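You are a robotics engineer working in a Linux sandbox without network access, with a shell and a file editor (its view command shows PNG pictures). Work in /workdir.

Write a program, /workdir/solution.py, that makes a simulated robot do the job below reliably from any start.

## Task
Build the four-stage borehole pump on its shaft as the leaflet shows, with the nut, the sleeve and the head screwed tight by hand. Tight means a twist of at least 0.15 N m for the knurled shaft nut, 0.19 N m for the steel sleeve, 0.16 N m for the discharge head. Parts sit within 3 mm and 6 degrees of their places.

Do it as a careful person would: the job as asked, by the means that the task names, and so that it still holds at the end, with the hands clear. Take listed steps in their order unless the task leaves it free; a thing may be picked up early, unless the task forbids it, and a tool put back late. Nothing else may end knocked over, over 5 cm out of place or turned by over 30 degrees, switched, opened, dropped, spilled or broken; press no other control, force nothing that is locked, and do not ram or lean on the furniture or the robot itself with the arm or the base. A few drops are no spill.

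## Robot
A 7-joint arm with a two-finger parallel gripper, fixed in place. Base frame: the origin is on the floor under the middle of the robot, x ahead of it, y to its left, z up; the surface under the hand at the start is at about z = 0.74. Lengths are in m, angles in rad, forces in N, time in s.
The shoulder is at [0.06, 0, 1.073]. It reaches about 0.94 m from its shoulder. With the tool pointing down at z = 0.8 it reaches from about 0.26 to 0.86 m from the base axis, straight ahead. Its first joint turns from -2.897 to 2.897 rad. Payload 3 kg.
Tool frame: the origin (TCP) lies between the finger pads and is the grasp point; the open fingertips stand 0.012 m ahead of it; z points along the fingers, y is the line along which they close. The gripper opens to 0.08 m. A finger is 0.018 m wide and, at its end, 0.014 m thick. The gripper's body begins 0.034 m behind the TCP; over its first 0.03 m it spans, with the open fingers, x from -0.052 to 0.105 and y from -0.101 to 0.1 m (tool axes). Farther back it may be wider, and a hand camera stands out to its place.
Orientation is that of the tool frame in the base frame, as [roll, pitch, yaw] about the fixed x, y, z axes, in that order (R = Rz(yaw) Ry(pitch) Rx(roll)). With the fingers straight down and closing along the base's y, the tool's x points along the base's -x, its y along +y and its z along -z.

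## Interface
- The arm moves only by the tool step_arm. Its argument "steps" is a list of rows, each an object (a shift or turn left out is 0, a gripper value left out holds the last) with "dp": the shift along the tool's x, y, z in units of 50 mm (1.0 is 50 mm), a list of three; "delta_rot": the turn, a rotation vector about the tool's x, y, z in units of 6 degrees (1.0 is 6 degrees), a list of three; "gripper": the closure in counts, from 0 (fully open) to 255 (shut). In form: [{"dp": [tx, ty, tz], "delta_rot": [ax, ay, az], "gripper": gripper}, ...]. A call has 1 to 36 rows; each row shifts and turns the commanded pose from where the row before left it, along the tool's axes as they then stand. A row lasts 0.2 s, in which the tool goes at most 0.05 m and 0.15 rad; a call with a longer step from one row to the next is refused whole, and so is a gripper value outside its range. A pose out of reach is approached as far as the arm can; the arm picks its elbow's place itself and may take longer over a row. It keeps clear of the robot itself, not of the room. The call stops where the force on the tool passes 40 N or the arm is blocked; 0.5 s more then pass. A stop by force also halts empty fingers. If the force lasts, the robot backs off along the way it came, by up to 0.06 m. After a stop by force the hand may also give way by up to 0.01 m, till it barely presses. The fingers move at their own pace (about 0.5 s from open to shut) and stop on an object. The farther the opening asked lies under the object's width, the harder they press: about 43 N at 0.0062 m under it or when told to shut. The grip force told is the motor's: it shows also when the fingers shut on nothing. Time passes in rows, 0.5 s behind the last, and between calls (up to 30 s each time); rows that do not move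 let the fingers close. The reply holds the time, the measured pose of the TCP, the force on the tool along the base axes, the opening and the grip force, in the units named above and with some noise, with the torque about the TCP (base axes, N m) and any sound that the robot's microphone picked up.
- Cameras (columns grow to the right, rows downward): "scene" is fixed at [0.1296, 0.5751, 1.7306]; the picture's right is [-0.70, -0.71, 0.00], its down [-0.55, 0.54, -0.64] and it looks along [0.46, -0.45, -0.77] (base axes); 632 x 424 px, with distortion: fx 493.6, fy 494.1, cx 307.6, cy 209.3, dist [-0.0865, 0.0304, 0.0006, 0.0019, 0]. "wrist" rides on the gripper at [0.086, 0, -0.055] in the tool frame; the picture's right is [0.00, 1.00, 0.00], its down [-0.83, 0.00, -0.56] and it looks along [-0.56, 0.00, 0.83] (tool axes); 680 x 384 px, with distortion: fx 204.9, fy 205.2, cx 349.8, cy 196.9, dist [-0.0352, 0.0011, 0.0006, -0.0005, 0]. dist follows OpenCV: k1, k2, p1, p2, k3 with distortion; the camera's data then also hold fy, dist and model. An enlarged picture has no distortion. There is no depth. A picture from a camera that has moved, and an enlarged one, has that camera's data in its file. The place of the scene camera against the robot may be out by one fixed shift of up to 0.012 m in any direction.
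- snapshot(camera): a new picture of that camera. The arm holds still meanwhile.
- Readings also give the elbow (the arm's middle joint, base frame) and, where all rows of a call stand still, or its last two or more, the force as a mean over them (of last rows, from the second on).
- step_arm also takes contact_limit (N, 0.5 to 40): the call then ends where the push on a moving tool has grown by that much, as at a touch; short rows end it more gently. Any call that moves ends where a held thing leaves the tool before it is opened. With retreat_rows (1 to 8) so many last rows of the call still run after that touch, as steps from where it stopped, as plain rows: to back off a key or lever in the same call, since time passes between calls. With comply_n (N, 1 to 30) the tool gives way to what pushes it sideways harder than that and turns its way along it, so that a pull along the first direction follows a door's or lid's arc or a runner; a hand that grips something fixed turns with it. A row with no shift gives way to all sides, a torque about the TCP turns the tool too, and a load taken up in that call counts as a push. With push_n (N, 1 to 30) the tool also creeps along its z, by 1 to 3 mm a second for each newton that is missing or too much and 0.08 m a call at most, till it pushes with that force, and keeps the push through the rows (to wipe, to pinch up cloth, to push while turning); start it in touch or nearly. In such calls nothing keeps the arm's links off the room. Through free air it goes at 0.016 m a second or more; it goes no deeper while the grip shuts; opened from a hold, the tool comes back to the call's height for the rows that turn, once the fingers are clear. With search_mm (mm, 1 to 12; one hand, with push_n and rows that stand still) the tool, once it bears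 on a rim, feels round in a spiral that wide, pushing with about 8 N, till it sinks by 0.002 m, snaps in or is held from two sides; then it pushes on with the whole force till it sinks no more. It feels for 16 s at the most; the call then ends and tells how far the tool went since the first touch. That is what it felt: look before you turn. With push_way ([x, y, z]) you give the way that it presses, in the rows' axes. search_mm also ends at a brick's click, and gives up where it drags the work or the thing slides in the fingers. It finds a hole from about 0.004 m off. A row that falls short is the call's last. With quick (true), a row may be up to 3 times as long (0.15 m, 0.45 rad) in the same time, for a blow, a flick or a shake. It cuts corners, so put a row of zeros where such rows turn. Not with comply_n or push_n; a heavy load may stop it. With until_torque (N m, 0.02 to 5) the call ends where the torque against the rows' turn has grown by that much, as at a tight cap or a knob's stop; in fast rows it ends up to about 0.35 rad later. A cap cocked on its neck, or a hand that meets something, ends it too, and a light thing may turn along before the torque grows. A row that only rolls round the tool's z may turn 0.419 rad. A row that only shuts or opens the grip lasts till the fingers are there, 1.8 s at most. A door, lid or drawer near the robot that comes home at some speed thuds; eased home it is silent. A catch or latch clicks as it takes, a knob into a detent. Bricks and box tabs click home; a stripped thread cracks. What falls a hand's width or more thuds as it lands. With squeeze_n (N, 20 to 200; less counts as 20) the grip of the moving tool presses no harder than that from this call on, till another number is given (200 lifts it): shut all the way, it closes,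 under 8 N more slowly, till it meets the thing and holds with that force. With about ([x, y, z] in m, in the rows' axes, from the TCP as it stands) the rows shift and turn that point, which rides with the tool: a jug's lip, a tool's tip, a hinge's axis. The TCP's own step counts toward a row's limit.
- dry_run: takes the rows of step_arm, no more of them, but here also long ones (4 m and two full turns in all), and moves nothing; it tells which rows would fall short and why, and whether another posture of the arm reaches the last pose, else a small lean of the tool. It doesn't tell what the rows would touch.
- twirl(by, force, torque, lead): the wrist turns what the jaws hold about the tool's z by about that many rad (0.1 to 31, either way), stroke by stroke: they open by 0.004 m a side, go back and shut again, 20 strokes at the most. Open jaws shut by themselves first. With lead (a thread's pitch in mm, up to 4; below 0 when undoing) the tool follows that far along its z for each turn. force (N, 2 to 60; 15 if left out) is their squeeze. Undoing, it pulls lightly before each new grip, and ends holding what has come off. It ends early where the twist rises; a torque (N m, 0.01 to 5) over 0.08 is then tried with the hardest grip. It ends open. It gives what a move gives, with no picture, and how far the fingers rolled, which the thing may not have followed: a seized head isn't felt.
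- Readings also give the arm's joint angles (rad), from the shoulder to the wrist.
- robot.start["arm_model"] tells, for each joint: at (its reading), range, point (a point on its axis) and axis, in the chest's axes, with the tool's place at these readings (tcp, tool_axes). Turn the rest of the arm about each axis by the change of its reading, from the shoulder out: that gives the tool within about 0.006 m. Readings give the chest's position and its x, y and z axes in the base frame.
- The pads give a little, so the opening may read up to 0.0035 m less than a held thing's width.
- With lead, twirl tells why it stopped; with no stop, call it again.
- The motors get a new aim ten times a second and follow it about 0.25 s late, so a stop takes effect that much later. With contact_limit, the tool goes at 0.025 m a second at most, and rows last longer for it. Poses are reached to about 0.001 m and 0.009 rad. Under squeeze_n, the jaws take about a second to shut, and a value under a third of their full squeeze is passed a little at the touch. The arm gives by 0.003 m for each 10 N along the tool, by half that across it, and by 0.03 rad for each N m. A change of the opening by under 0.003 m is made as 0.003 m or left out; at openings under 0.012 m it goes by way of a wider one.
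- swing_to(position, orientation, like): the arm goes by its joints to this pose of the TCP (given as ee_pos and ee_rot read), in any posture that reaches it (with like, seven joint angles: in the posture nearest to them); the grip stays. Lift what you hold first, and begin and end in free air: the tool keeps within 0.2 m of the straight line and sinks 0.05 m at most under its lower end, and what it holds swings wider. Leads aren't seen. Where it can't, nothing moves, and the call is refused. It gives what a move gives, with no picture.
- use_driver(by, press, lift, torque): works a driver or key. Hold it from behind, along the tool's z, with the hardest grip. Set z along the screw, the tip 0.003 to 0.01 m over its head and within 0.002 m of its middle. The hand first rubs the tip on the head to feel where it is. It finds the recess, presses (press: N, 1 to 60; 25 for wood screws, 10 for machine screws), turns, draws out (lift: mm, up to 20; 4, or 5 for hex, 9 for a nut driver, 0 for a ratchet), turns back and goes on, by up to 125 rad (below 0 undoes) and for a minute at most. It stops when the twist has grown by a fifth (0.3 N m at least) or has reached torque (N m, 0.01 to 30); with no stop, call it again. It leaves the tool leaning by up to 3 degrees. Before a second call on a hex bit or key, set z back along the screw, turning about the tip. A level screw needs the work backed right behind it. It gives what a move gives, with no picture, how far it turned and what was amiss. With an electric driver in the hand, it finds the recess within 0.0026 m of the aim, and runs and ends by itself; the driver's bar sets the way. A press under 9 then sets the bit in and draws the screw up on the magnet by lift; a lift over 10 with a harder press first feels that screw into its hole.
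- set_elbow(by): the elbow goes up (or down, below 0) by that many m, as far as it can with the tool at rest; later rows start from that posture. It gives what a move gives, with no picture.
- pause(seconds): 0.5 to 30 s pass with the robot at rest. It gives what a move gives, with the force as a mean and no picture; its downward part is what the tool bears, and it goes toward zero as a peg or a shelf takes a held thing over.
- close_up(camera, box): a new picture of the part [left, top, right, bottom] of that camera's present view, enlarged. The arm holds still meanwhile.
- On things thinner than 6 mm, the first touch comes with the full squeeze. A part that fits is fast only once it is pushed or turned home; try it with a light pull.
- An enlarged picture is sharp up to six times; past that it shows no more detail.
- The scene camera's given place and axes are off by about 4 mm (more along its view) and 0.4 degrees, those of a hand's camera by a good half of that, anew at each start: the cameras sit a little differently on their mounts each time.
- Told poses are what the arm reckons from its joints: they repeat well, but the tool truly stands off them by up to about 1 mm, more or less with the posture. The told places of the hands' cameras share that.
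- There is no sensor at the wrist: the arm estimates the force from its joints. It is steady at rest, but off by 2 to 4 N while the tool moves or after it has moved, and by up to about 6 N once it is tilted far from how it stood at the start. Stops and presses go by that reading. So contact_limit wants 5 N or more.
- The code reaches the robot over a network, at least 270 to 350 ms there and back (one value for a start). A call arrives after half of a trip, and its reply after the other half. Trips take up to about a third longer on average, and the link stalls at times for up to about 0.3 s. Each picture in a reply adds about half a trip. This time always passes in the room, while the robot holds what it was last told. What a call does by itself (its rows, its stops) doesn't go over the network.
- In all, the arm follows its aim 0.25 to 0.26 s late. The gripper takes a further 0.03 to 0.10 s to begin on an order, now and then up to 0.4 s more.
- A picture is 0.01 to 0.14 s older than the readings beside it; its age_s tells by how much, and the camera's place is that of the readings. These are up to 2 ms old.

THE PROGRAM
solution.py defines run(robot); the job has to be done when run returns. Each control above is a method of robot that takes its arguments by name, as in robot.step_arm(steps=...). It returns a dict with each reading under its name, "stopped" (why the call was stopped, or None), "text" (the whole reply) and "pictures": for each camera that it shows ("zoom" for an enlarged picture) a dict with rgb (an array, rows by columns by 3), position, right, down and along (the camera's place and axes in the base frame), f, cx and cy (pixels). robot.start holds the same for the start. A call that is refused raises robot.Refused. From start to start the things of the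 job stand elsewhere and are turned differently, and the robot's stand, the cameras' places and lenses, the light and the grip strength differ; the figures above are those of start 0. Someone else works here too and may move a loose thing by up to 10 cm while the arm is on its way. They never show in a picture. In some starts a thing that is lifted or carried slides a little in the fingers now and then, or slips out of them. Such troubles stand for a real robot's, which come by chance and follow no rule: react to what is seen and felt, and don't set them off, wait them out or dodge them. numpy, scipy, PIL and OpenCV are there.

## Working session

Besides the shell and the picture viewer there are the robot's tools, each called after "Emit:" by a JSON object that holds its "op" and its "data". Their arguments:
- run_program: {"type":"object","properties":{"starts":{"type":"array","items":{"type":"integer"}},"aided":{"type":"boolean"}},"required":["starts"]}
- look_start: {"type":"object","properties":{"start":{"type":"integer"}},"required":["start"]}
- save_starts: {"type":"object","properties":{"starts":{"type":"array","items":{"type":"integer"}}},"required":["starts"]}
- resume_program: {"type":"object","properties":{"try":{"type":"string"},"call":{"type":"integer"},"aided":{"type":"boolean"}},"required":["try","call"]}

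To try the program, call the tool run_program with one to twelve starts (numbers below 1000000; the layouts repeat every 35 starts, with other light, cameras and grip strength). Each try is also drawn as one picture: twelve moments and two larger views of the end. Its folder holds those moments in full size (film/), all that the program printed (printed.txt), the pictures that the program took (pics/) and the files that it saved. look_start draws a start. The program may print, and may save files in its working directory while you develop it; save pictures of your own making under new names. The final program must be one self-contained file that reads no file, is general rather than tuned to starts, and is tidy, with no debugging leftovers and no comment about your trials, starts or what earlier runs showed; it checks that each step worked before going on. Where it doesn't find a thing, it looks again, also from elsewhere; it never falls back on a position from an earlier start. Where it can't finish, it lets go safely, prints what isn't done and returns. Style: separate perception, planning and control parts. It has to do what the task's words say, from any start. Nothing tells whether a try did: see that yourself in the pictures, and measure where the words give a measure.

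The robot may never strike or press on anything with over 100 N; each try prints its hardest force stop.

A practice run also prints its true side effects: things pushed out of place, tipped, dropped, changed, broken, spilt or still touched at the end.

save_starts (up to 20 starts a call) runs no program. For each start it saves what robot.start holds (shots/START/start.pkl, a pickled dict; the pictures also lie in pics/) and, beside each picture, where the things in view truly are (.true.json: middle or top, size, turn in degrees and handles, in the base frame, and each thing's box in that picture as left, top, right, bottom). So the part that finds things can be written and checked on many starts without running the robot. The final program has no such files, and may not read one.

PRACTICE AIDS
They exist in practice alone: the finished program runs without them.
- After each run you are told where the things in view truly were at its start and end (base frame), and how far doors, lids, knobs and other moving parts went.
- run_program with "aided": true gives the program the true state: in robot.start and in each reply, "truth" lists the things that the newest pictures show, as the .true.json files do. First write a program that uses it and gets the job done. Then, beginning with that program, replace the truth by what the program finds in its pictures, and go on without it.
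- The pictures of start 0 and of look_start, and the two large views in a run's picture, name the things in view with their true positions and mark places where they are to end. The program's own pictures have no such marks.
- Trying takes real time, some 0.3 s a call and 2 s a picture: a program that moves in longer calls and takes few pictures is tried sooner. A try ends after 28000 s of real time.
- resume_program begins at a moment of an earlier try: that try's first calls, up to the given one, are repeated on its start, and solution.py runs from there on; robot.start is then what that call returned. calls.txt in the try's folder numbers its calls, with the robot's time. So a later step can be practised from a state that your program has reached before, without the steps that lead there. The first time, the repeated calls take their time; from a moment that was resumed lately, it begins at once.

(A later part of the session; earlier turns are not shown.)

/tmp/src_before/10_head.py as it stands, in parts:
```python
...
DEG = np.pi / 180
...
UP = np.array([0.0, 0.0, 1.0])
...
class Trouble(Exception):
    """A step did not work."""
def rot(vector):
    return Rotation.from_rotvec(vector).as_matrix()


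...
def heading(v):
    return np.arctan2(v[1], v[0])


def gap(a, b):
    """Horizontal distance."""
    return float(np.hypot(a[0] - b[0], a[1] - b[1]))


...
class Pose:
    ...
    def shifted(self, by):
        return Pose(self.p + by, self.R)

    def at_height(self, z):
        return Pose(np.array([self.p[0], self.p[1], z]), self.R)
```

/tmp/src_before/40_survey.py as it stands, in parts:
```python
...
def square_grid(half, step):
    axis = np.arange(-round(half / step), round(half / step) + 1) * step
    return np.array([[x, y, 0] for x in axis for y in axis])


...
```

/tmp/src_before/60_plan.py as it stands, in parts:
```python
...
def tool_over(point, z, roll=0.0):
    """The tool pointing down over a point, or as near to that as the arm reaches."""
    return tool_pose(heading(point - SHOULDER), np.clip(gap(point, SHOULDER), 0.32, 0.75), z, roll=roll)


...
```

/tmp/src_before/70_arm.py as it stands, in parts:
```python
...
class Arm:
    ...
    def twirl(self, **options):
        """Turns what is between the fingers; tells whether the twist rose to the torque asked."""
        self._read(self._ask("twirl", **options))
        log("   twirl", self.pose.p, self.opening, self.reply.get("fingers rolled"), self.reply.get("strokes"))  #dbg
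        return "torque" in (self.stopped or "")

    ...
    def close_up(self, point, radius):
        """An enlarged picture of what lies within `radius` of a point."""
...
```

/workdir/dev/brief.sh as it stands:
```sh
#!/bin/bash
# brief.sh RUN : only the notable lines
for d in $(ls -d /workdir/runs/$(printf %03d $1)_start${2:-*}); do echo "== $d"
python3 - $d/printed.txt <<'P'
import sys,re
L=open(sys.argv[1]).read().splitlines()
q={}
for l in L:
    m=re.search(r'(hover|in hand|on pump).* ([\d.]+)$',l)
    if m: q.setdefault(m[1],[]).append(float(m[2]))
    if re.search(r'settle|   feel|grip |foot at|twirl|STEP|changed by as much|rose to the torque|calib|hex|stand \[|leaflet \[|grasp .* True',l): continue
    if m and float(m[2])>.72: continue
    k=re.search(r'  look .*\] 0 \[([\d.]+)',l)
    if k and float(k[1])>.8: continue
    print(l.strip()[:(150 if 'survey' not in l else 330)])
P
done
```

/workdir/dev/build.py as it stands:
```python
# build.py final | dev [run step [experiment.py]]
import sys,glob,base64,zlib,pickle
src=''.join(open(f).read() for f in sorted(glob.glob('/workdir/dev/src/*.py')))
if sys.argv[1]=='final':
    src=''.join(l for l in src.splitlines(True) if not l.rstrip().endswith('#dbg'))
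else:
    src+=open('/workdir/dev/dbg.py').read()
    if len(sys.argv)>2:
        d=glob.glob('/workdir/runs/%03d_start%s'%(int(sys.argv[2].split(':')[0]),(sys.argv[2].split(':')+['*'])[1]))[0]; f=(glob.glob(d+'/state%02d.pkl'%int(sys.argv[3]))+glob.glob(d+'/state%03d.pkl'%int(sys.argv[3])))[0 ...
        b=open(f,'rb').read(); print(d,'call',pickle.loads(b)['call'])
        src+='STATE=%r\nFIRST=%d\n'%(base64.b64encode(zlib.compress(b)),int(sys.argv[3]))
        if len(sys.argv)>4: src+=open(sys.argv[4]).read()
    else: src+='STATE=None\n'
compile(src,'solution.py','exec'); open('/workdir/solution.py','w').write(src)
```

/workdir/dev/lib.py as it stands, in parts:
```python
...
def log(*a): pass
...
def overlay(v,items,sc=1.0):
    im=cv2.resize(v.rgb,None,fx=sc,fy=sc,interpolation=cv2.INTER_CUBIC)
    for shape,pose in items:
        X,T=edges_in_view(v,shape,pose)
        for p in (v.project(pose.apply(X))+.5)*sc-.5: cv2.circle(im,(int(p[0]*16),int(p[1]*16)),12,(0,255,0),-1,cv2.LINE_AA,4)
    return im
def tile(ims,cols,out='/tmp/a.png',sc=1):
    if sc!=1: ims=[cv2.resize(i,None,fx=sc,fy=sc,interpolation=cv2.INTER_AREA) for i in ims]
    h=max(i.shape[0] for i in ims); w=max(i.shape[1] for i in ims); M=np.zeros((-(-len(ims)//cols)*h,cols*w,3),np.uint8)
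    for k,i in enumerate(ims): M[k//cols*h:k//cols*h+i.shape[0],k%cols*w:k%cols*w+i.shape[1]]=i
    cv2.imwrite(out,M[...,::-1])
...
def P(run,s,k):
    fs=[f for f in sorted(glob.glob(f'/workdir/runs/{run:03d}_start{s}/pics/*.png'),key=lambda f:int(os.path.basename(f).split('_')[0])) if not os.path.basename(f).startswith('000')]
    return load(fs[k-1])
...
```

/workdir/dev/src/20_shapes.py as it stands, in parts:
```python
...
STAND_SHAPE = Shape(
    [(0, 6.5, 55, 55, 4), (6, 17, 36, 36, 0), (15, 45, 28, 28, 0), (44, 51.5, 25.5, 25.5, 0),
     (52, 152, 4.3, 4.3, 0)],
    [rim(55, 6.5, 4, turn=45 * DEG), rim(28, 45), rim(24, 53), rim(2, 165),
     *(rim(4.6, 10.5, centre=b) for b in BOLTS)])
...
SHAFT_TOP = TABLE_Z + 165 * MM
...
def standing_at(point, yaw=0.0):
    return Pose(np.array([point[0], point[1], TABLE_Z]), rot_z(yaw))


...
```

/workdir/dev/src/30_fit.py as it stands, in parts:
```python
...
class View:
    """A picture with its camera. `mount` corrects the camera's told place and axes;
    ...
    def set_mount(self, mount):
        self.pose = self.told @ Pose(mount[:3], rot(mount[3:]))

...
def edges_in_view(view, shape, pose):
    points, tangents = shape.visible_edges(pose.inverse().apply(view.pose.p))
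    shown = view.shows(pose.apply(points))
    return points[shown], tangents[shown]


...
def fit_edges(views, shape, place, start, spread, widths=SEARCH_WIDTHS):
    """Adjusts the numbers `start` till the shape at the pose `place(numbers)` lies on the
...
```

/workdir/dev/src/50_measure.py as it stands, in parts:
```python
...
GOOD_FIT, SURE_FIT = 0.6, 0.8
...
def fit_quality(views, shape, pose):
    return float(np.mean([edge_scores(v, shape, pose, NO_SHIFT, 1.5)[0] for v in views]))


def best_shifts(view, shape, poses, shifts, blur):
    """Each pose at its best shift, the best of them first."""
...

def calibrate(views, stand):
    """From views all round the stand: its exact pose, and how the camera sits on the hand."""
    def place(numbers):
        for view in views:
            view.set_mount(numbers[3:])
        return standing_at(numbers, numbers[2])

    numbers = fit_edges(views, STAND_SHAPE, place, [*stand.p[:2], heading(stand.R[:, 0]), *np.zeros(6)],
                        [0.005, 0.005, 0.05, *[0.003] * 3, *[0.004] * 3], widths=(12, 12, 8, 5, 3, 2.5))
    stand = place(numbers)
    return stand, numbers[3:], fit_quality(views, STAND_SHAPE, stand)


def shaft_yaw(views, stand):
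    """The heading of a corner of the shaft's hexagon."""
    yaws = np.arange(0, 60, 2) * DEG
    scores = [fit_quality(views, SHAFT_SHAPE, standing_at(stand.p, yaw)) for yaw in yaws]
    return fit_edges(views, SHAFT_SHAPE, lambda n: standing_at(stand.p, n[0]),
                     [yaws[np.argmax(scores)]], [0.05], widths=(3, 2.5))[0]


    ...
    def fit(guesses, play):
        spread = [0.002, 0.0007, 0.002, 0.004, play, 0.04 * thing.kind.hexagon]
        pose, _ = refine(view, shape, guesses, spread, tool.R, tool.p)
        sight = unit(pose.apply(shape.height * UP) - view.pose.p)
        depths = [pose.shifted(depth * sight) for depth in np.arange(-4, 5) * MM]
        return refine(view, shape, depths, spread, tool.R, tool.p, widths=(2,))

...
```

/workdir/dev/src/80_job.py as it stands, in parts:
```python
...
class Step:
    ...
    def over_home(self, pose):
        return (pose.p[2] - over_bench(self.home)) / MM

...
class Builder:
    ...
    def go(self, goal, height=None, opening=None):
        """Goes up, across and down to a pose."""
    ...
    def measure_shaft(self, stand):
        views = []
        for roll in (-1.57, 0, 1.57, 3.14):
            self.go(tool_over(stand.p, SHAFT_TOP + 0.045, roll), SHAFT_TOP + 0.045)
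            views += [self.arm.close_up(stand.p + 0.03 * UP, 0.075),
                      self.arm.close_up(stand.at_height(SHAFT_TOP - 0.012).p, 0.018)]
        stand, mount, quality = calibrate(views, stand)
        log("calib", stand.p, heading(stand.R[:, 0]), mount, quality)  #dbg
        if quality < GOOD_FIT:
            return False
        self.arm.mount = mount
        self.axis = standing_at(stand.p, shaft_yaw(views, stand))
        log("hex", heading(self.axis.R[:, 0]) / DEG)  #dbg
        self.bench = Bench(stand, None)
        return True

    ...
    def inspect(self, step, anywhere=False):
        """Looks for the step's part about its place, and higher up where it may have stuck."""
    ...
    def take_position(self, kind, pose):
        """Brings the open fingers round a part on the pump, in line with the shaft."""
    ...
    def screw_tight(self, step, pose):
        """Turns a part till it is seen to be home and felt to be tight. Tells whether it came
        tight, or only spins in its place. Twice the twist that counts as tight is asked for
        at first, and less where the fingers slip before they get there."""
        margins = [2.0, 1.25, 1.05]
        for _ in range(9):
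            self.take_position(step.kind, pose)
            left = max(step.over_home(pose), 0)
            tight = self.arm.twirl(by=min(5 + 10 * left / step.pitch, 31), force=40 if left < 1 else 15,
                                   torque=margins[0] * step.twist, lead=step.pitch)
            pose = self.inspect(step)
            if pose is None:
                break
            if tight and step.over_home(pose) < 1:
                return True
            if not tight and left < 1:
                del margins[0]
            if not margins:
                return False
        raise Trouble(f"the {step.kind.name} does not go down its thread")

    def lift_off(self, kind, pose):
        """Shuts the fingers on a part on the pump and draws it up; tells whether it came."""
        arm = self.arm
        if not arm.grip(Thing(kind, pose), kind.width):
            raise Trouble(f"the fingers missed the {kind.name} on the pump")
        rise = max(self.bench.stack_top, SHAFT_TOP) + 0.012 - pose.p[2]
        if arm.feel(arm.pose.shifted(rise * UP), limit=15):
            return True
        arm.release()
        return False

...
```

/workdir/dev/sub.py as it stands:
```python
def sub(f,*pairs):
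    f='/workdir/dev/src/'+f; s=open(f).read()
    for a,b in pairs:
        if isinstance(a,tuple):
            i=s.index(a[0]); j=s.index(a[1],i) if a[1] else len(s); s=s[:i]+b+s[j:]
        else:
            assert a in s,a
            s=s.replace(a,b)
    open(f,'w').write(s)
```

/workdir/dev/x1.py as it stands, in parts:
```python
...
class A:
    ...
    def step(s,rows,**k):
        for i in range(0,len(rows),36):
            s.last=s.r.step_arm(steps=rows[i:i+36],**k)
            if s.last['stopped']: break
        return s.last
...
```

View /tmp/a.png

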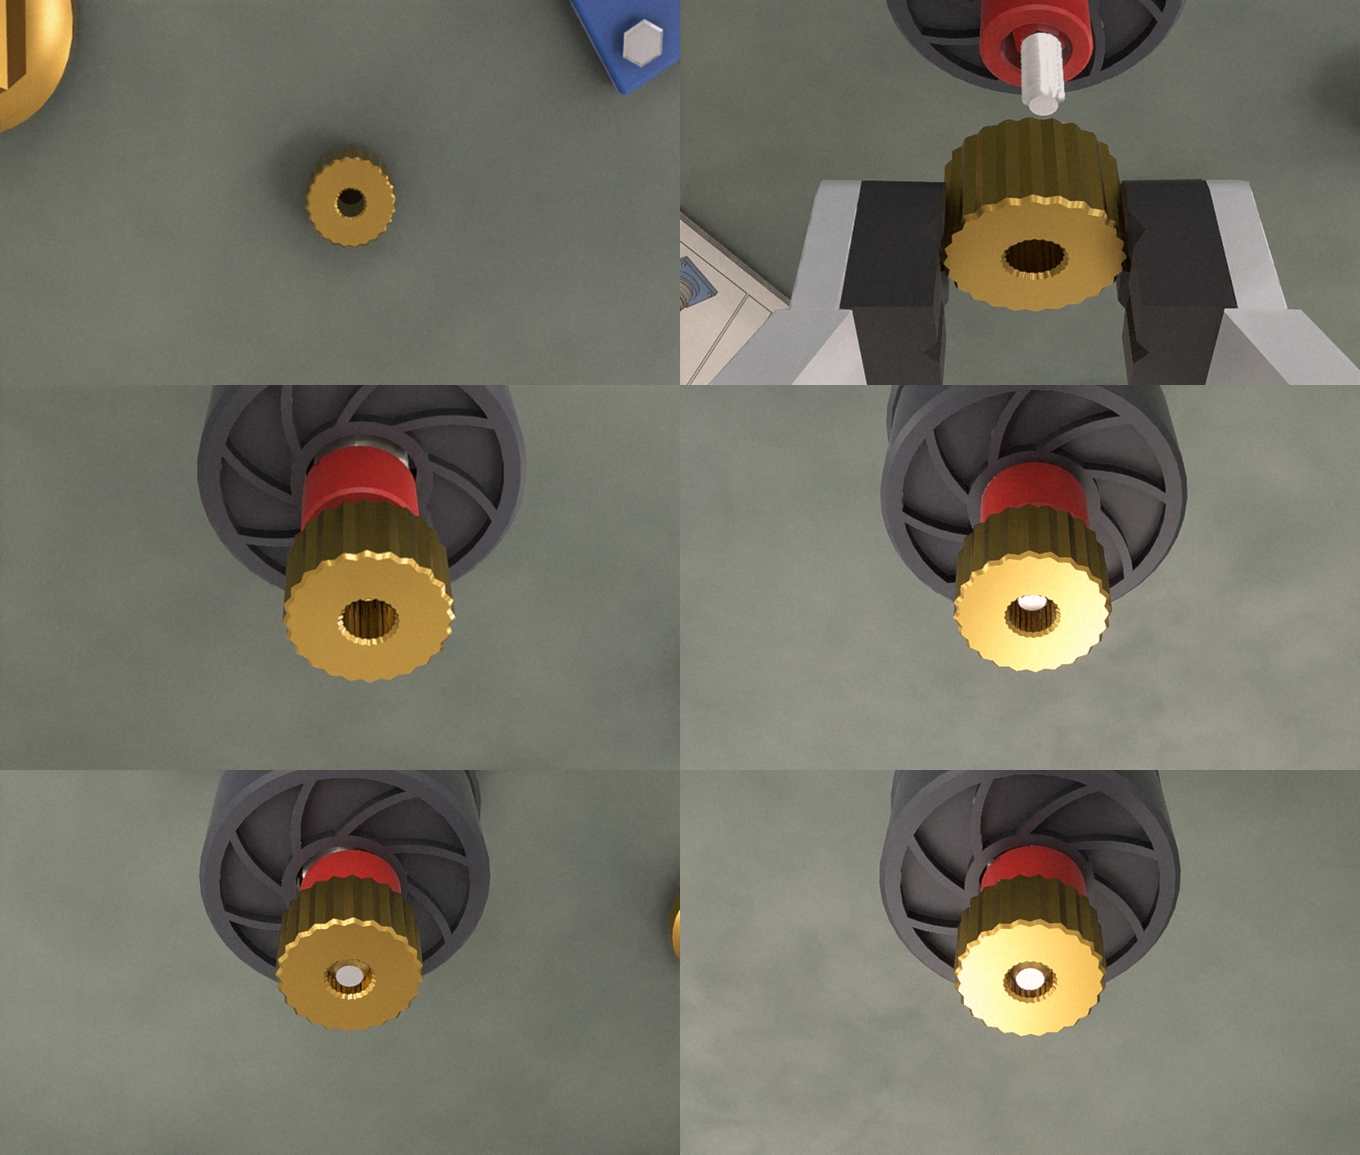

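View /tmp/b.png

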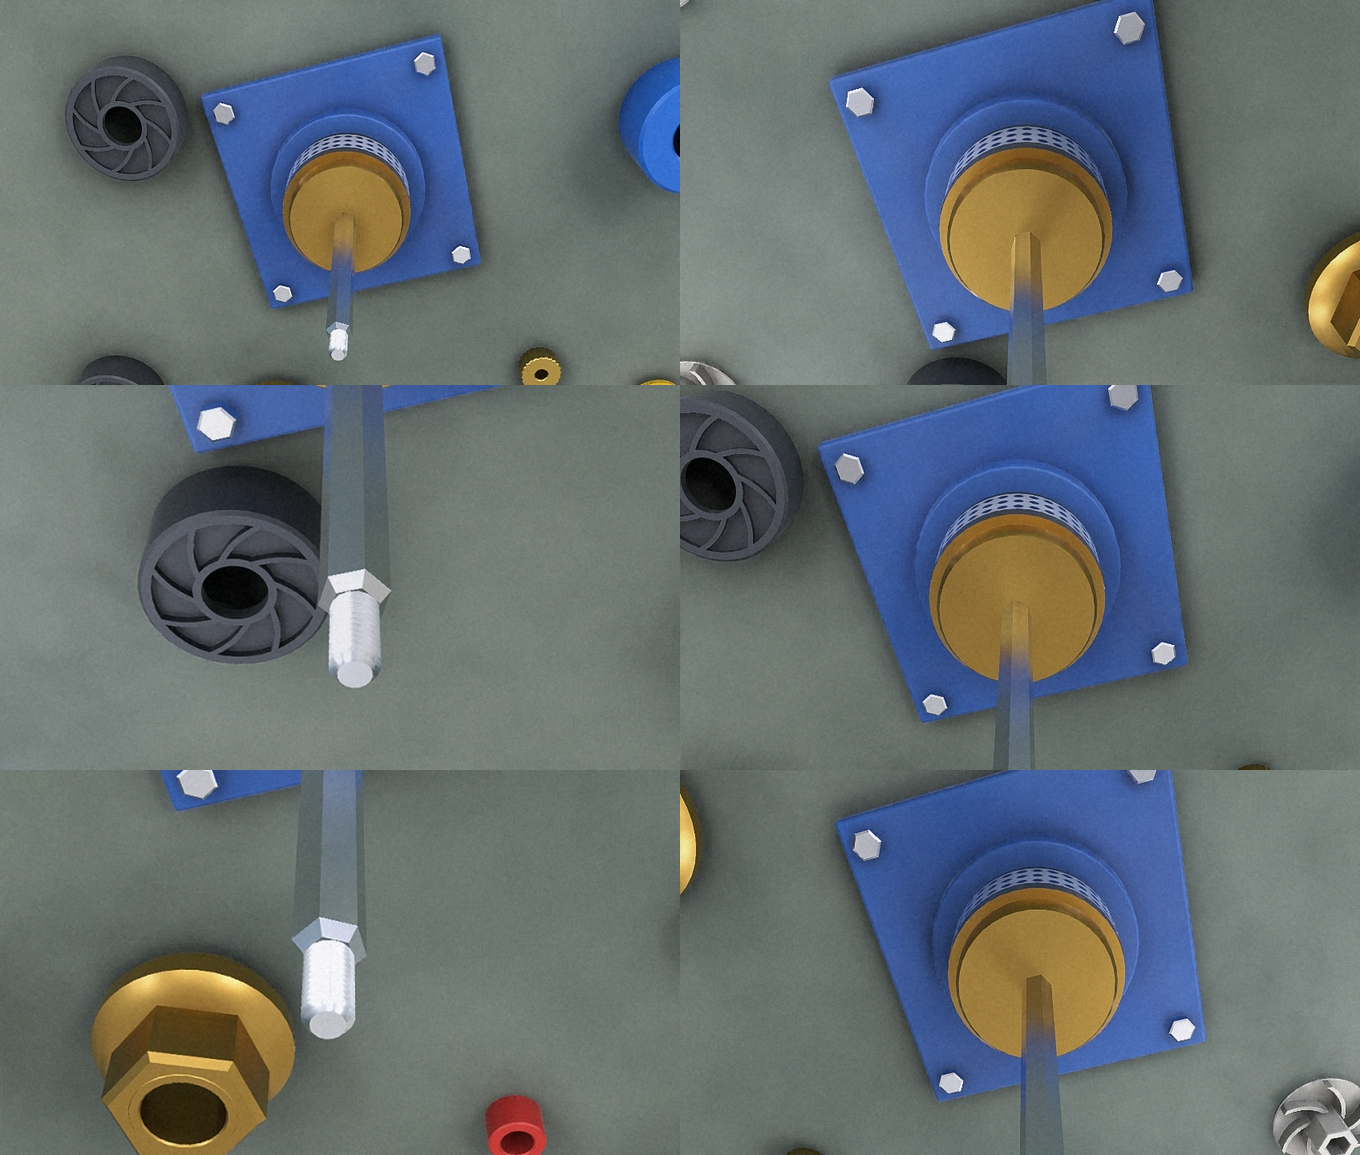

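```bash
cd /workdir; cat > /tmp/w1.py <<'E'
exec(open('dev/lib.py').read())
views=[View(P(33,9,k)) for k in range(5,13)]
st0=standing_at(np.array([0.6037,0.3253]),0.7895)
stand,mount,q=calibrate(views,st0)
print(stand.p,mount,q,[round(fit_quality([v],STAND_SHAPE,stand),2) for v in views],[len(edges_in_view(v,STAND_SHAPE,stand)[0]) for v in views])
tile([overlay(v,[(STAND_SHAPE,stand)]) for v in views[:6]],2)
for r,s in [(33,1),(33,6),(33,7),(33,8),(33,10),(32,3),(32,4),(32,5)]:
    print(r,s,[l.strip() for l in open(f'runs/{r:03d}_start{s}/printed.txt') if 'calib' in l])
E
python3 /tmp/w1.py
```

```text
[0.6038 0.3227 0.74  ] [-0.0009  0.     -0.0027  0.0016 -0.0024 -0.0016] 0.5393844611625631 [0.67, 0.53, 0.98, 0.85, 0.53, 0.19, 0.47, 0.11] [523, 126, 514, 103, 506, 90, 512, 109]
33 1 ['[17 25 p12] calib [0.4633 0.4631 0.74  ] 0.7822 [-0.001  -0.0001  0.0022  0.0003  0.0014  0.0011] 0.8913261974227096']
33 6 ['[17 25 p12] calib [ 0.3568 -0.4986  0.74  ] 0.7874 [-0.0015  0.0017  0.0022  0.0006  0.0007  0.0003] 0.8906047694250729']
33 7 ['[17 25 p12] calib [ 0.6075 -0.0986  0.74  ] 0.0051 [-0.0007 -0.0013  0.0033 -0.001  -0.0007 -0.0003] 0.4626245308485571', '[33 55 p22] calib [ 0.6067 -0.0992  0.74  ] 0.0049 [-0.0014 -0.0018  0.003  -0.0005 -0.0011 -0.0003] 0.4953221334900387', '[51 88 p33] calib [ 0.6056 -0.0997  0.74  ] 0.0058 [-0.0024 -0.0003  0.0027  0.0082 -0.0011 -0.0002] 0.6218028596891825']
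33 8 ['[17 23 p12] calib [ 0.6052 -0.0001  0.74  ] 0.0026 [-0.0021  0.0003  0.0031  0.0023 -0.0016  0.0001] 0.8304847260299387']
33 10 ['[17 24 p12] calib [0.4624 0.4636 0.74  ] 0.7899 [ 0.0007 -0.0013  0.0059 -0.0026  0.0012  0.0003] 0.8876751136619601']
32 3 ['[17 24 p12] calib [ 0.6039 -0.1005  0.74  ] 0.0011 [ 0.0027 -0.0008  0.0022  0.0042  0.0023  0.001 ] 0.903154284287236']
32 4 ['[17 24 p12] calib [0.4982 0.4287 0.74  ] 0.7833 [ 0.0015 -0.0004 -0.0015 -0.0018 -0.0003 -0.0001] 0.85294494396433']
32 5 ['[17 24 p12] calib [0.605  0.3219 0.74  ] 0.786 [ 0.001  -0.0022  0.0017 -0.0009 -0.002  -0.0016] 0.8402621847640901']
```

View /tmp/a.png

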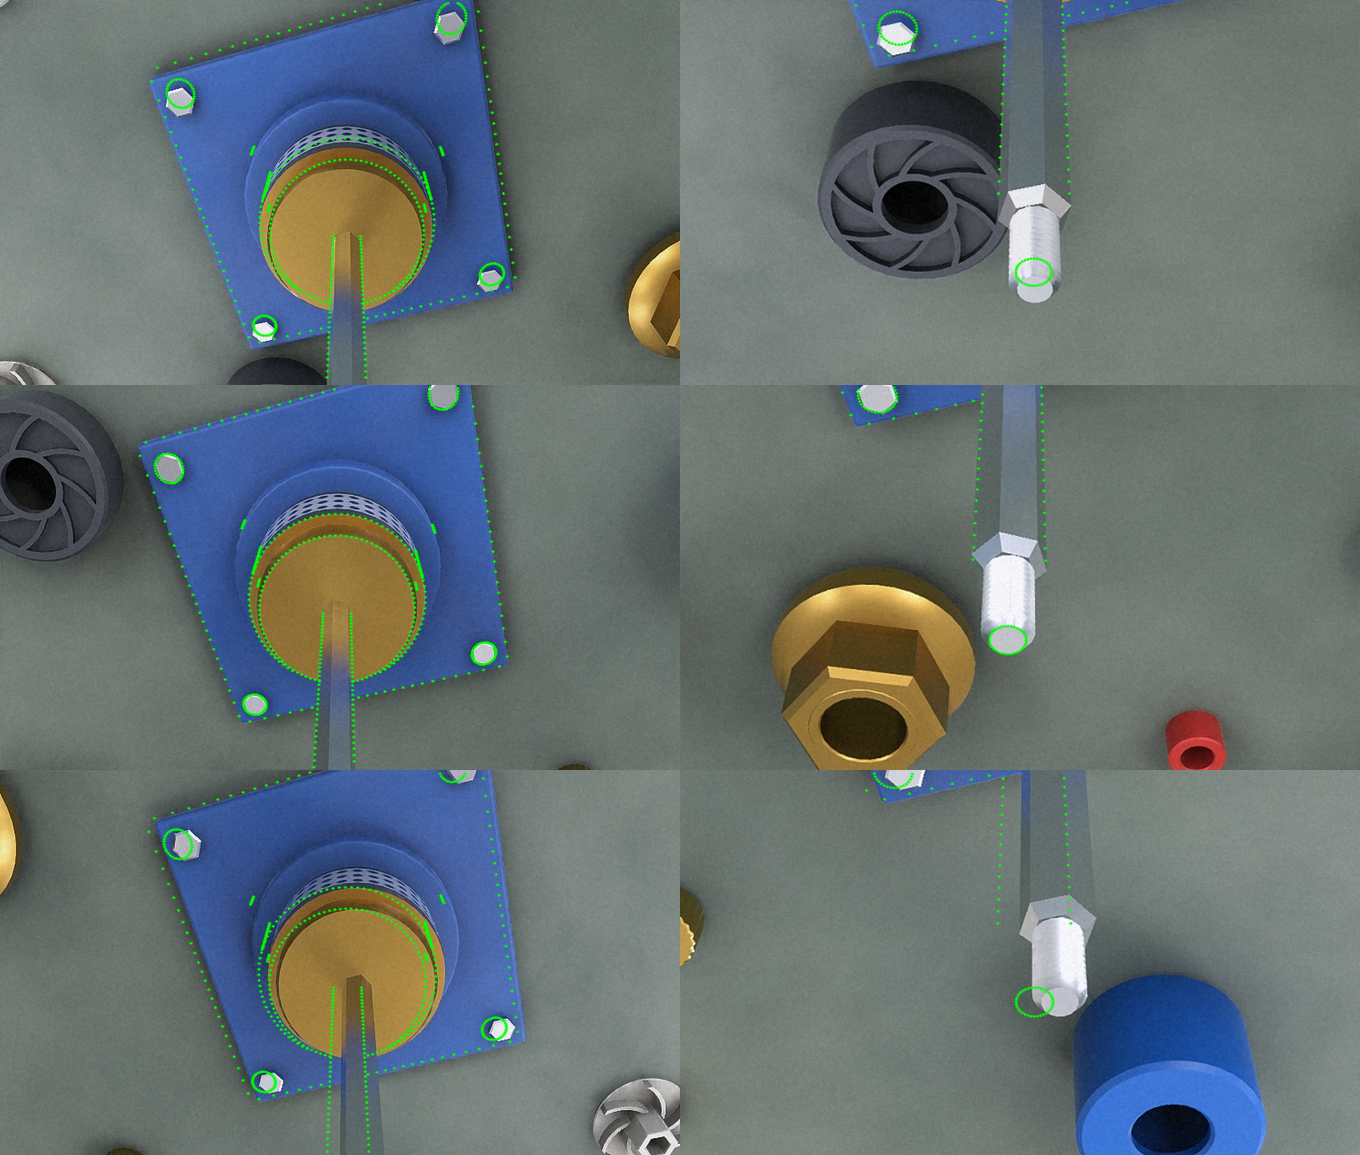

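```bash
cd /workdir; python3 - <<'E'
exec(open('dev/sub.py').read())
sub('50_measure.py',
(('def calibrate(views, stand):','def shaft_yaw'),
'''def calibrate(overviews, tip_views, stand):
    """From views evenly spread round the stand: its exact pose, how the camera sits on the
    hand, and the quality of the fit."""
    views = overviews + tip_views

    def place(numbers):
        for view in views:
            view.set_mount(numbers[3:])
        return standing_at(numbers, numbers[2])

    place(np.zeros(9))
    seen = [best_shifts(view, STAND_SHAPE, [stand], square_grid(0.016, 0.0008), 2.5)[0].p for view in overviews]
    middle = np.mean(seen, axis=0)
    shift = np.mean([(middle - point) @ view.told.R for view, point in zip(overviews, seen)], axis=0)
    numbers = [*middle[:2], heading(stand.R[:, 0]), *shift, 0, 0, 0]
    for used, widths in ((overviews, (12, 8, 5, 3)), (views, (12, 8, 5, 3, 2.5))):
        numbers = fit_edges(used, STAND_SHAPE, place, numbers, [0.005, 0.005, 0.05, *[0.003] * 3, *[0.004] * 3], widths)
    stand = place(numbers)
    return stand, numbers[3:], fit_quality(views, STAND_SHAPE, stand)


'''))
sub('80_job.py',
(('        views = []\n        for roll in (-1.57','        log("calib"'),
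'''        overviews, tip_views = [], []
        for roll in np.array([-90, 0, 90, 180]) * DEG:
            self.go(tool_over(stand.p, SHAFT_TOP + 0.045, roll), SHAFT_TOP + 0.045)
            overviews.append(self.arm.close_up(stand.p + 0.03 * UP, 0.075))
            tip_views.append(self.arm.close_up(stand.at_height(SHAFT_TOP - 0.012).p, 0.018))
        stand, mount, quality = calibrate(overviews, tip_views, stand)
'''),
('shaft_yaw(views, stand))','shaft_yaw(overviews + tip_views, stand))'))
E
cat > /tmp/w2.py <<'E'
exec(open('dev/lib.py').read())
import time
rng=np.random.default_rng(0)
cases=[]
for f in sorted(glob.glob('runs/0[23]*/printed.txt')):
    L=open(f).read().splitlines(); r,s=map(int,re.search(r'(\d+)_start(\d+)',f).groups())
    for i,l in enumerate(L):
        m=re.match(r'\[\d+ \d+ p(\d+)\] calib',l)
        if m:
            n=re.findall(r'-?\d+\.\d*',L[i-1].split('stand')[1]); cases.append((r,s,int(m[1]),standing_at(np.array(n[:2],float),float(n[3]))))
N=int(sys.argv[1])
for r,s,k,st in cases:
    pics=[P(r,s,j) for j in range(k-7,k+1)]
    out=[]
    for t in range(N):
        views=[View(p) for p in pics]
        if t:
            e=np.r_[rng.normal(0,.002,3),rng.normal(0,.003,3)]
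            for v in views: v.told=v.told@Pose(e[:3],rot(e[3:]))
        t0=time.time(); stand,mount,q=calibrate(views[::2],views[1::2],st.shifted(np.r_[rng.normal(0,.002,2),0]*(t>0)))
        if t==0: print(r,s,stand.p[:2],mount*1e3,round(q,2),[round(fit_quality([v],STAND_SHAPE,stand),2) for v in views],round(time.time()-t0,1),end=' '); p0=stand.p
        else: out.append((round(q,2),round(gap(p0,stand.p)*1e3,1)))
    print(out)
E
python3 /tmp/w2.py 5
```

```text
26 1 [0.4633 0.4631] [-0.9564  0.031   2.2198  0.3926  1.7949 -0.8658] 0.89 [0.97, 0.75, 0.99, 0.77, 0.97, 0.74, 0.98, 0.92] 0.7 [(0.89, 0.0), (0.89, 0.0), (0.89, 0.0), (0.89, 0.0)]
26 2 [ 0.6034 -0.0504] [-0.8897 -1.0388 -0.1924  1.2295  3.3338  1.2829] 0.87 [0.96, 0.7, 0.98, 0.64, 0.98, 0.77, 1.0, 0.91] 0.6 [(0.87, 0.0), (0.87, 0.0), (0.87, 0.0), (0.87, 0.0)]
32 1 [0.4632 0.463 ] [-0.7683 -0.1814  2.2255 -0.0429  1.1257  0.4003] 0.92 [0.96, 0.78, 0.97, 0.82, 0.98, 0.97, 0.99, 0.92] 0.6 [(0.92, 0.0), (0.92, 0.0), (0.92, 0.0), (0.92, 0.0)]
32 3 [ 0.6039 -0.1005] [ 2.7262 -0.765   2.2633  4.2559  2.0655  1.261 ] 0.9 [0.96, 0.75, 0.97, 0.79, 0.99, 0.87, 0.97, 0.93] 0.6 [(0.9, 0.0), (0.9, 0.0), (0.9, 0.0), (0.9, 0.0)]
32 4 [0.4982 0.4287] [ 1.5385 -0.3759 -1.5118 -1.9215 -0.5963  0.2675] 0.85 [0.93, 0.53, 0.96, 0.7, 0.96, 0.84, 0.97, 0.93] 0.7 [(0.85, 0.0), (0.85, 0.0), (0.85, 0.0), (0.85, 0.0)]
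32 5 [0.605  0.3219] [ 1.0507 -2.1932  1.6309 -1.0463 -2.0559 -1.6756] 0.84 [0.92, 0.48, 0.95, 0.66, 0.99, 0.88, 0.96, 0.88] 0.7 [(0.84, 0.0), (0.84, 0.0), (0.84, 0.0), (0.84, 0.0)]
33 1 [0.4633 0.4631] [-0.9937 -0.0602  2.1956  0.3392  1.5117  0.9602] 0.89 [0.96, 0.68, 0.98, 0.78, 0.97, 0.89, 0.97, 0.9] 0.7 [(0.89, 0.0), (0.89, 0.0), (0.89, 0.0), (0.89, 0.0)]
33 10 [0.4624 0.4636] [ 0.6998 -1.2694  5.8961 -2.5981  1.2845  0.1363] 0.89 [0.95, 0.71, 0.97, 0.78, 0.99, 0.78, 0.99, 0.94] 0.6 [(0.89, 0.0), (0.89, 0.0), (0.89, 0.0), (0.89, 0.0)]
33 6 [ 0.3568 -0.4986] [-1.5983  1.7295  2.2579  0.5767  1.0854 -0.1955] 0.89 [0.99, 0.74, 0.97, 0.75, 0.94, 0.79, 0.98, 0.96] 0.6 [(0.89, 0.0), (0.89, 0.0), (0.89, 0.0), (0.89, 0.0)]
33 7 [ 0.6045 -0.1004] [-2.8335 -2.518   1.9315  2.6425 -1.5698 -1.1545] 0.89 [1.0, 0.68, 0.98, 0.75, 0.99, 0.84, 0.99, 0.91] 0.7 [(0.89, 0.0), (0.89, 0.0), (0.89, 0.0), (0.89, 0.0)]
33 7 [ 0.6046 -0.1004] [-2.7519 -2.9995  2.116   1.3075 -2.1327  0.0755] 0.9 [0.98, 0.74, 0.98, 0.87, 0.99, 0.81, 0.97, 0.89] 0.7 [(0.9, 0.0), (0.9, 0.0), (0.9, 0.0), (0.9, 0.0)]
33 7 [ 0.6048 -0.1003] [-3.0509 -2.6076  2.1878  2.4857 -0.491  -1.2515] 0.88 [0.98, 0.76, 0.97, 0.77, 0.99, 0.74, 0.96, 0.85] 0.7 [(0.88, 0.0), (0.88, 0.0), (0.88, 0.0), (0.88, 0.0)]
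33 8 [ 0.6052 -0.0001] [-2.0524  0.2744  3.1303  2.4184 -1.7893  0.3136] 0.83 [0.95, 0.63, 0.96, 0.78, 0.97, 0.59, 0.97, 0.79] 0.7 [(0.83, 0.0), (0.83, 0.0), (0.83, 0.0), (0.83, 0.0)]
33 9 [0.603  0.3209] [-2.5727 -0.2979 -3.4094  5.4711 -0.8802  0.2693] 0.87 [0.97, 0.77, 0.97, 0.62, 0.99, 0.75, 0.99, 0.92] 0.6 [(0.87, 0.0), (0.87, 0.0), (0.87, 0.0), (0.87, 0.0)]
33 9 [0.6031 0.321 ] [-2.2694 -0.4744 -3.3213  5.2433 -2.2406 -0.537 ] 0.9 [0.97, 0.66, 0.96, 0.79, 0.98, 0.88, 0.97, 0.97] 0.7 [(0.9, 0.0), (0.9, 0.0), (0.9, 0.0), (0.9, 0.0)]
33 9 [0.6031 0.3209] [-2.371  -0.3749 -3.514   5.8267 -1.5529  0.4642] 0.89 [0.97, 0.71, 0.97, 0.62, 0.99, 0.86, 0.99, 0.98] 0.6 [(0.89, 0.0), (0.89, 0.0), (0.88, 0.0), (0.89, 0.0)]
```

```bash
cd /workdir; for d in runs/033_start{1,6,8,10} runs/032_start{3,4,5}; do echo == $d; awk '/STEP 9 /{f=1} /STEP 10 /{f=0} f' $d/printed.txt | grep -E "twirl|on pump|twist" | sed -E 's/\[[^]]*\]//; s/the twist at the wrist rose.*/TIGHT/' | awk '{ if ($1=="twirl") print "tw",$(NF-1),$NF; else if ($1=="on") {gsub(/[][]/," "); printf "z=%s\n",$5} else print $NF}' | tr '\n' ' '; echo; done; for s in 1 6 8 10; do dev/brief.sh 33 $s | cut -c1-140 | grep -v survey | head -40; done
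```

```text
== runs/033_start1
z=5.46 tw 18.5 7 z=3.1 tw 19.897 7 z=-0.2704 tw 4.992 3 z=-0.5733 TIGHT tw 3.386 5 z=-0.4983 
== runs/033_start6
z=5.79 tw 20.42 7 z=2.68 tw 19.583 8 z=0.5394 tw 10.402 6 z=-0.1289 TIGHT tw 1.117 3 z=0.0171 
== runs/033_start8
z=5.42 tw 20.769 8 z=2.6 tw 16.93 6 z=-0.2217 tw 4.992 3 z=-0.1456 TIGHT tw 0.035 2 z=-0.4447 
== runs/033_start10
z=5.74 tw 19.897 7 z=2.8 TIGHT tw 18.029 9 z=0.1875 
== runs/032_start3
z=5.77 tw 17.453 7 z=2.82 tw 19.548 7 z=-0.4873 tw 4.992 4 z=-0.4278 TIGHT tw 0.035 2 z=-0.1125 
== runs/032_start4
z=6.18 tw 17.104 6 z=2.98 tw 19.897 7 z=-0.1414 TIGHT tw 0.925 2 z=0.0544 
== runs/032_start5
z=6.97 tw 20.071 7 z=2.92 TIGHT tw 17.471 9 z=0.3295 
== /workdir/runs/033_start1
[196 320 p48]    ! stopped in row 4: the held thing left the tool; the commanded pose is  None [0.69   0.2362 0.82  ] [ 0.4 -0.6  0. ] 0.0
Step 8: the diffuser bowl slipped in the fingers.
[213 351 p55]   on pump [ 0.01 -0.09 -3.04] 0.711826508174666 0.0
[215 353 p56]   on pump [-0.1  -0.32 -2.39] 0.8183335059035749 0.31
[310 680 p73]   grasp [ 1.2817  0.8433  0.776   0.1419 -0.3189  0.4185] False 0.068 2.4
[316 691 p74]   set down [ 1.2728  0.5463  0.7765  0.1746 -0.3022  0.5239] 0
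[317 693 p74]    ! stopped in row 5: the held thing left the tool; the commanded pose is  None [0.3003 0.8089 0.8444] [ 0.7 -0.6  0.1] 0.0
Step 11: the valve seat slipped in the fingers.
[334 726 p81]   on pump [-4.06 -3.64 -3.46] 1.3630312100108704 0.0
[336 728 p82]   on pump [-0.16 -2.16  4.5 ] 0.5002387107952638 0.28
[340 733 p83]   grasp [ 1.2458  0.8641  0.776   0.0433 -0.4342  0.0994] False 0.068 2.4
[346 744 p84]   set down [ 1.2723  0.5444  0.7762  0.0003 -0.433   0.0008] 0
[379 795 p90]   grasp [ 0.9948  0.6604  0.765  -0.045   0.1686  0.2606] False 0.032 3.3
[385 806 p91]   set down [ 1.2736  0.5455  0.7653 -0.0869  0.1507  0.5232] 0
[388 813 p91]    ! stopped in row 4: the held thing left the tool; the commanded pose is  None [0.2199 0.5208 0.7903] [-0.3 -0.5  2.9] 0.0
Step 12: the check valve slipped in the fingers.
[405 841 p98]   on pump [ 4.47 -5.87 -0.2 ] 0.5682370807352103 0.31
[407 843 p99]   on pump [ 4.6  -5.82 -0.87] 0.36927750361601164 0.33
[433 880 p105]   look steel sleeve [0.7781 0.3433 0.768 ] [-1.75 -1.85] 90 [0.8, 0.18, 0.8]
[434 880 p105]   grasp [ 0.49  0.79  0.77 -0.09 -0.02 -1.39] False 0.074 3.5
[440 894 p106]   set down [ 0.44  0.55  0.85  1.48 -0.   -1.57] 0
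[445 903 p107]   set down [ 0.44  0.54  0.84  1.4  -0.   -1.57] 0
[486 1051 p116]   grasp [0.73 0.73 0.78 0.25 0.08 1.87] False 0.061 2.4
[492 1065 p117]   set down [ 0.44  0.54  0.78  0.26 -0.    1.57] 0
The pump is built.
END [525, 1196.0, 123]
== /workdir/runs/033_start6
[307 721 p66]    swung [-1.22  0.3  -0.04  1.64  0.02  1.2   0.35]
[310 723 p67]   grasp [-1.2495  0.652   0.765   0.0689  0.0535 -0.9103] False 0.032 3.0
[316 734 p68]   set down [-1.5   0.52  0.77  0.08  0.04 -1.05] 0
Step 12: the check valve is not in its place.
[365 804 p77]   look steel sleeve [ 0.1744 -0.6827  0.768 ] [ 1.81 -0.75] 90 [0.83, 0.14]
[366 804 p77]   grasp [-1.46  0.69  0.77  0.09 -0.01  1.46] False 0.074 3.6
[372 819 p78]   set down [-1.45  0.54  0.85  1.49  0.   -1.57] 180
[378 832 p79]   set down [-1.46  0.55  0.84  1.25  0.01 -1.57] 180
[425 988 p88]   grasp [-1.0472  0.7264  0.776  -0.0718  0.1591  0.4239] False 0.061 2.3
[430 1000 p89]   set down [-1.45  0.55  0.78 -0.09  0.15  0.52] 0
The pump is built.
END [477, 1178.3, 96]
== /workdir/runs/033_start8
[146 233 p38]   on pump [-0.2489 -0.1104  0.0754] 0.1320872391443724 0.72
[294 633 p64]   hover [-5.23  5.5 ] 0.1
Step 11: the valve seat is no longer where it was.
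[298 640 p65]   on pump [ 0.76  0.44 -2.8 ] 1.2301105869682425 0.35
[300 642 p66]   on pump [ 2.6   0.79 -2.77] 0.6566587793818625 0.29
[303 646 p67]   look valve seat [0.3643 0.1031 0.7665] [-11.16  10.08] 90 [0.14, 0.14, 0.11, 0.3]
[353 721 p77]   look steel sleeve [ 0.6    -0.1416  0.768 ] [-0.39 -2.21] 90 [0.78, 0.27, 0.78]
[354 721 p77]   grasp [-0.2788  0.5249  0.768   0.0308 -0.0816  0.3607] False 0.074 3.4
[360 734 p78]   set down [-0.42  0.55  0.85  1.49  0.   -1.57] 0
[365 745 p79]   set down [-0.42  0.55  0.85  1.46  0.01 -1.57] 0
The pump is built.
END [438, 1025.2, 93]
== /workdir/runs/033_start10
[48 89 p22]   on pump [0.1086 0.0592 0.5581] 0.2951071661909634 0.71
[76 133 p28]   hover [-2.97  5.08] 0.03
Step 3: the stage impeller is no longer where it was.
[80 140 p29]   on pump [ 0.17 -0.03 -3.7 ] 1.11993891296208 0.0
[82 142 p30]   on pump [-0.16  0.43 -2.37] 1.9869595350285907 0.35
[130 219 p39]   look stage impeller [0.3594 0.6734 0.751 ] [-9.07 20.55] 180 [0.03, 0.03, 0.03, -0.02, -0.02]
[134 232 p41]   grasp [ 1.1008  0.8139  0.764  -0.0134 -0.174  -0.077 ] False 0.034 2.2
[140 244 p42]   set down [ 1.2753  0.5195  0.764  -0.0001 -0.175  -0.0004] 0
[256 433 p64]   grasp [ 0.874   0.7015  0.7554  0.099   0.1437 -0.6032] False 0.04 3.6
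[262 446 p65]   set down [ 1.2739  0.52    0.7553  0.0839  0.1456 -0.5227] 0
[332 704 p77]   grasp [ 0.99  0.68  0.77 -0.26  0.03  1.44] False 0.032 3.1
[338 718 p78]   set down [ 1.27  0.55  0.77 -0.26 -0.    1.57] 0
[349 739 p79]    swung [ 0.47 -0.01  0.8   2.06  0.01  1.1  -1.57]
[373 775 p84]   look steel sleeve [0.7969 0.3753 0.768 ] [-1.   -1.77] 90 [0.75, 0.17, 0.75]
[374 775 p84]   grasp [ 0.4968  0.7983  0.768  -0.0523 -0.0699 -0.6428] False 0.074 3.4
[380 789 p85]   set down [ 0.44  0.55  0.85  1.49  0.   -1.57] 180
[390 812 p87]   look steel sleeve [0.5527 0.2293 0.8105] [ 0.16 -1.92] 180 [0.81, 0.81]
The pump is built.
END [461, 1093.0, 99]
```

```bash
cd /workdir; ls -l --time-style=full-iso runs/033_start*/film.png runs/033_start*/solution.py | awk '{print $7,$9}' | cut -c1-8,19-; grep -n -B16 -A22 "check valve is not" runs/033_start6/printed.txt | cut -c1-130
```

```text
00:00:00 runs/033_start1/film.png
10:33:48 runs/033_start1/solution.py
00:00:00 runs/033_start10/film.png
10:33:47 runs/033_start10/solution.py
00:00:00 runs/033_start6/film.png
10:33:57 runs/033_start6/solution.py
00:00:00 runs/033_start7/film.png
10:33:57 runs/033_start7/solution.py
00:00:00 runs/033_start8/film.png
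10:33:47 runs/033_start8/solution.py
00:00:00 runs/033_start9/film.png
10:33:47 runs/033_start9/solution.py
173-[315 734 p68]    grip 0.0128 29.6
174-[316 734 p68]   set down [-1.5   0.52  0.77  0.08  0.04 -1.05] 0
175-[320 741 p69]   in hand [0.0883 0.3687 0.4617] [0.0728 0.1818 0.    ] 0.91
176-[321 744 p69]    feel [ 0.52 -0.21  1.38] [0.4 1.3 1. ]
177-[325 750 p70]   look check valve [ 0.0948 -0.5192  0.752 ] [-0.0563  0.26  ] 0 [0.95, 0.95, 0.69]
178-[326 750 p70]   grasp [-1.5   0.52  0.77 -0.    0.   -1.11] True 0.032 0.0
179-[328 754 p71]   hover [ 0.025  -0.6366] 0.97
180-[329 757 p71]    feel [ 0.0424 -0.3039  0.4   ] [-0.1  1.2  0.2]
181-[330 758 p71]    grip 0.0128 29.7
182-[333 764 p72]   in hand [-0.9087  0.3755  0.5551] [-0.0082  0.4971  0.    ] 0.9
183-[335 767 p72]    settle [ 0.0703 -0.3742 -0.2451] [-0.2271  0.0992 -0.0837]
184-[336 768 p72]    feel [-0.3297  0.5258 -0.2451] [-0.6  0.4 -0.4]
185-[341 774 p72]    settle [-0.2297 -0.5742 -0.4451] [ 0.3441 -0.3002 -0.0829]
186-[342 775 p72]    feel [0.8703 0.8258 0.0549] [ 1.5  1.6 -0.2]
187-[342 775 p72]   foot at 172.55
188-[345 778 p73]   on pump [1.43 1.78 0.71] 0.07745426429181963 0.95
189:Step 12: the check valve is not in its place.
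190-[345 778 p73] STEP 11 check valve [-0.941, 0.194, -0.098, 2.058, 0.024, 0.892, 0.965]
191-[347 780 p74]   on pump [1.48 1.65 0.74] 0.15502730935230435 0.96
192-[349 784 p74]    feel [0.192  0.0121 0.1603] [-0.4  0.4  0.3]
193-[350 785 p74]    settle [0.192  0.0121 0.4603] [0.0146 0.0307 0.0036]
194-[351 786 p74]    grip 0.0128 29.3
195-[352 788 p74]    feel [0.1    0.1    0.1397] [-0.1  0.8 -1.7]
196-[354 789 p75]   in hand [-0.8  -0.03  1.63] [ 0.0253  0.5222 -0.    ] 0.93
197-[355 791 p75]    settle [ 0.0777 -0.2128 -0.4951] [ 0.017  -0.2022  0.0026]
198-[356 792 p75]    feel [ 0.1777 -0.3128  0.1049] [ 0.   0.7 -0.8]
199-[358 794 p75]    settle [0.3777 0.0872 0.0049] [ 0.017  -0.2022  0.0026]
200-[359 796 p75]    feel [ 0.1777 -0.1128 -0.1951] [-0.8  1.  -1.1]
201-[359 796 p75]   foot at 172.3
202-[362 798 p76]   on pump [0.4625 0.624  0.6612] 0.09181606487596233 0.95
203-[362 798 p76] STEP 12 steel sleeve [-0.986, 0.194, -0.051, 2.056, 0.014, 0.888, 0.972]
204-[365 804 p77]   look steel sleeve [ 0.1744 -0.6827  0.768 ] [ 1.81 -0.75] 90 [0.83, 0.14]
205-[366 804 p77]   grasp [-1.46  0.69  0.77  0.09 -0.01  1.46] False 0.074 3.6
206-[369 813 p78]   hover [ 0.7684 -0.2752] 0.91
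207-[370 817 p78]    feel [ 0.6273 -0.1331  0.2   ] [-1.1 -0.8 -1.7]
208-[371 819 p78]    grip 0.0562 29.0
209-[372 819 p78]   set down [-1.45  0.54  0.85  1.49  0.   -1.57] 180
210-[377 832 p79]   in hand [-0.41 -0.45 -6.73] [ 0.16 13.93  0.02] 0.99
211-[378 832 p79]   set down [-1.46  0.55  0.84  1.25  0.01 -1.57] 180
```

```bash
cd /workdir; python3 - <<'E'
exec(open('dev/sub.py').read())
sub('50_measure.py',
('''    hand, and the quality of the fit."""
    views = overviews''','''    hand, and the quality of the fit in the worst overview."""
    views = overviews'''),
('return stand, numbers[3:], fit_quality(views, STAND_SHAPE, stand)','return stand, numbers[3:], min(fit_quality([view], STAND_SHAPE, stand) for view in overviews)'))
sub('80_job.py',
('''        if quality < GOOD_FIT:
            return False
        self.arm.mount''','''        if quality < SURE_FIT:
            return False
        self.arm.mount'''),
(('        margins = [2.0, 1.25, 1.05]','    def lift_off'),
'''        margins, stalled = [2.0, 1.25, 1.05], False
        for _ in range(9):
            self.take_position(step.kind, pose)
            left = max(step.over_home(pose), 0)
            is_down = left < 1.5 or stalled
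            tight = self.arm.twirl(by=min(5 + 10 * left / step.pitch, 31), force=40 if is_down else 15,
                                   torque=margins[0] * step.twist, lead=step.pitch)
            pose = self.inspect(step)
            if pose is None:
                raise Trouble(f"the {step.kind.name} is no longer on the pump")
            if tight and step.over_home(pose) < 1.8:
                return True
            stalled = step.over_home(pose) > left - 0.7
            if is_down and stalled:
                del margins[0]
            if not margins:
                break
        if step.over_home(pose) > 1.8:
            self.to_undo = [step]
            raise Trouble(f"the {step.kind.name} does not go down its thread")
        return False

'''))
E
python3 dev/build.py dev; sed -n '/def screw_tight/,/def lift_off/p' dev/src/80_job.py
```

```text
    def screw_tight(self, step, pose):
        """Turns a part till it is seen to be home and felt to be tight. Tells whether it came
        tight, or only spins in its place. Twice the twist that counts as tight is asked for
        at first, and less where the fingers slip before they get there."""
        margins, stalled = [2.0, 1.25, 1.05], False
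        for _ in range(9):
            self.take_position(step.kind, pose)
            left = max(step.over_home(pose), 0)
            is_down = left < 1.5 or stalled
            tight = self.arm.twirl(by=min(5 + 10 * left / step.pitch, 31), force=40 if is_down else 15,
                                   torque=margins[0] * step.twist, lead=step.pitch)
            pose = self.inspect(step)
            if pose is None:
                raise Trouble(f"the {step.kind.name} is no longer on the pump")
            if tight and step.over_home(pose) < 1.8:
                return True
            stalled = step.over_home(pose) > left - 0.7
            if is_down and stalled:
                del margins[0]
            if not margins:
                break
        if step.over_home(pose) > 1.8:
            self.to_undo = [step]
            raise Trouble(f"the {step.kind.name} does not go down its thread")
        return False

    def lift_off(self, kind, pose):
```

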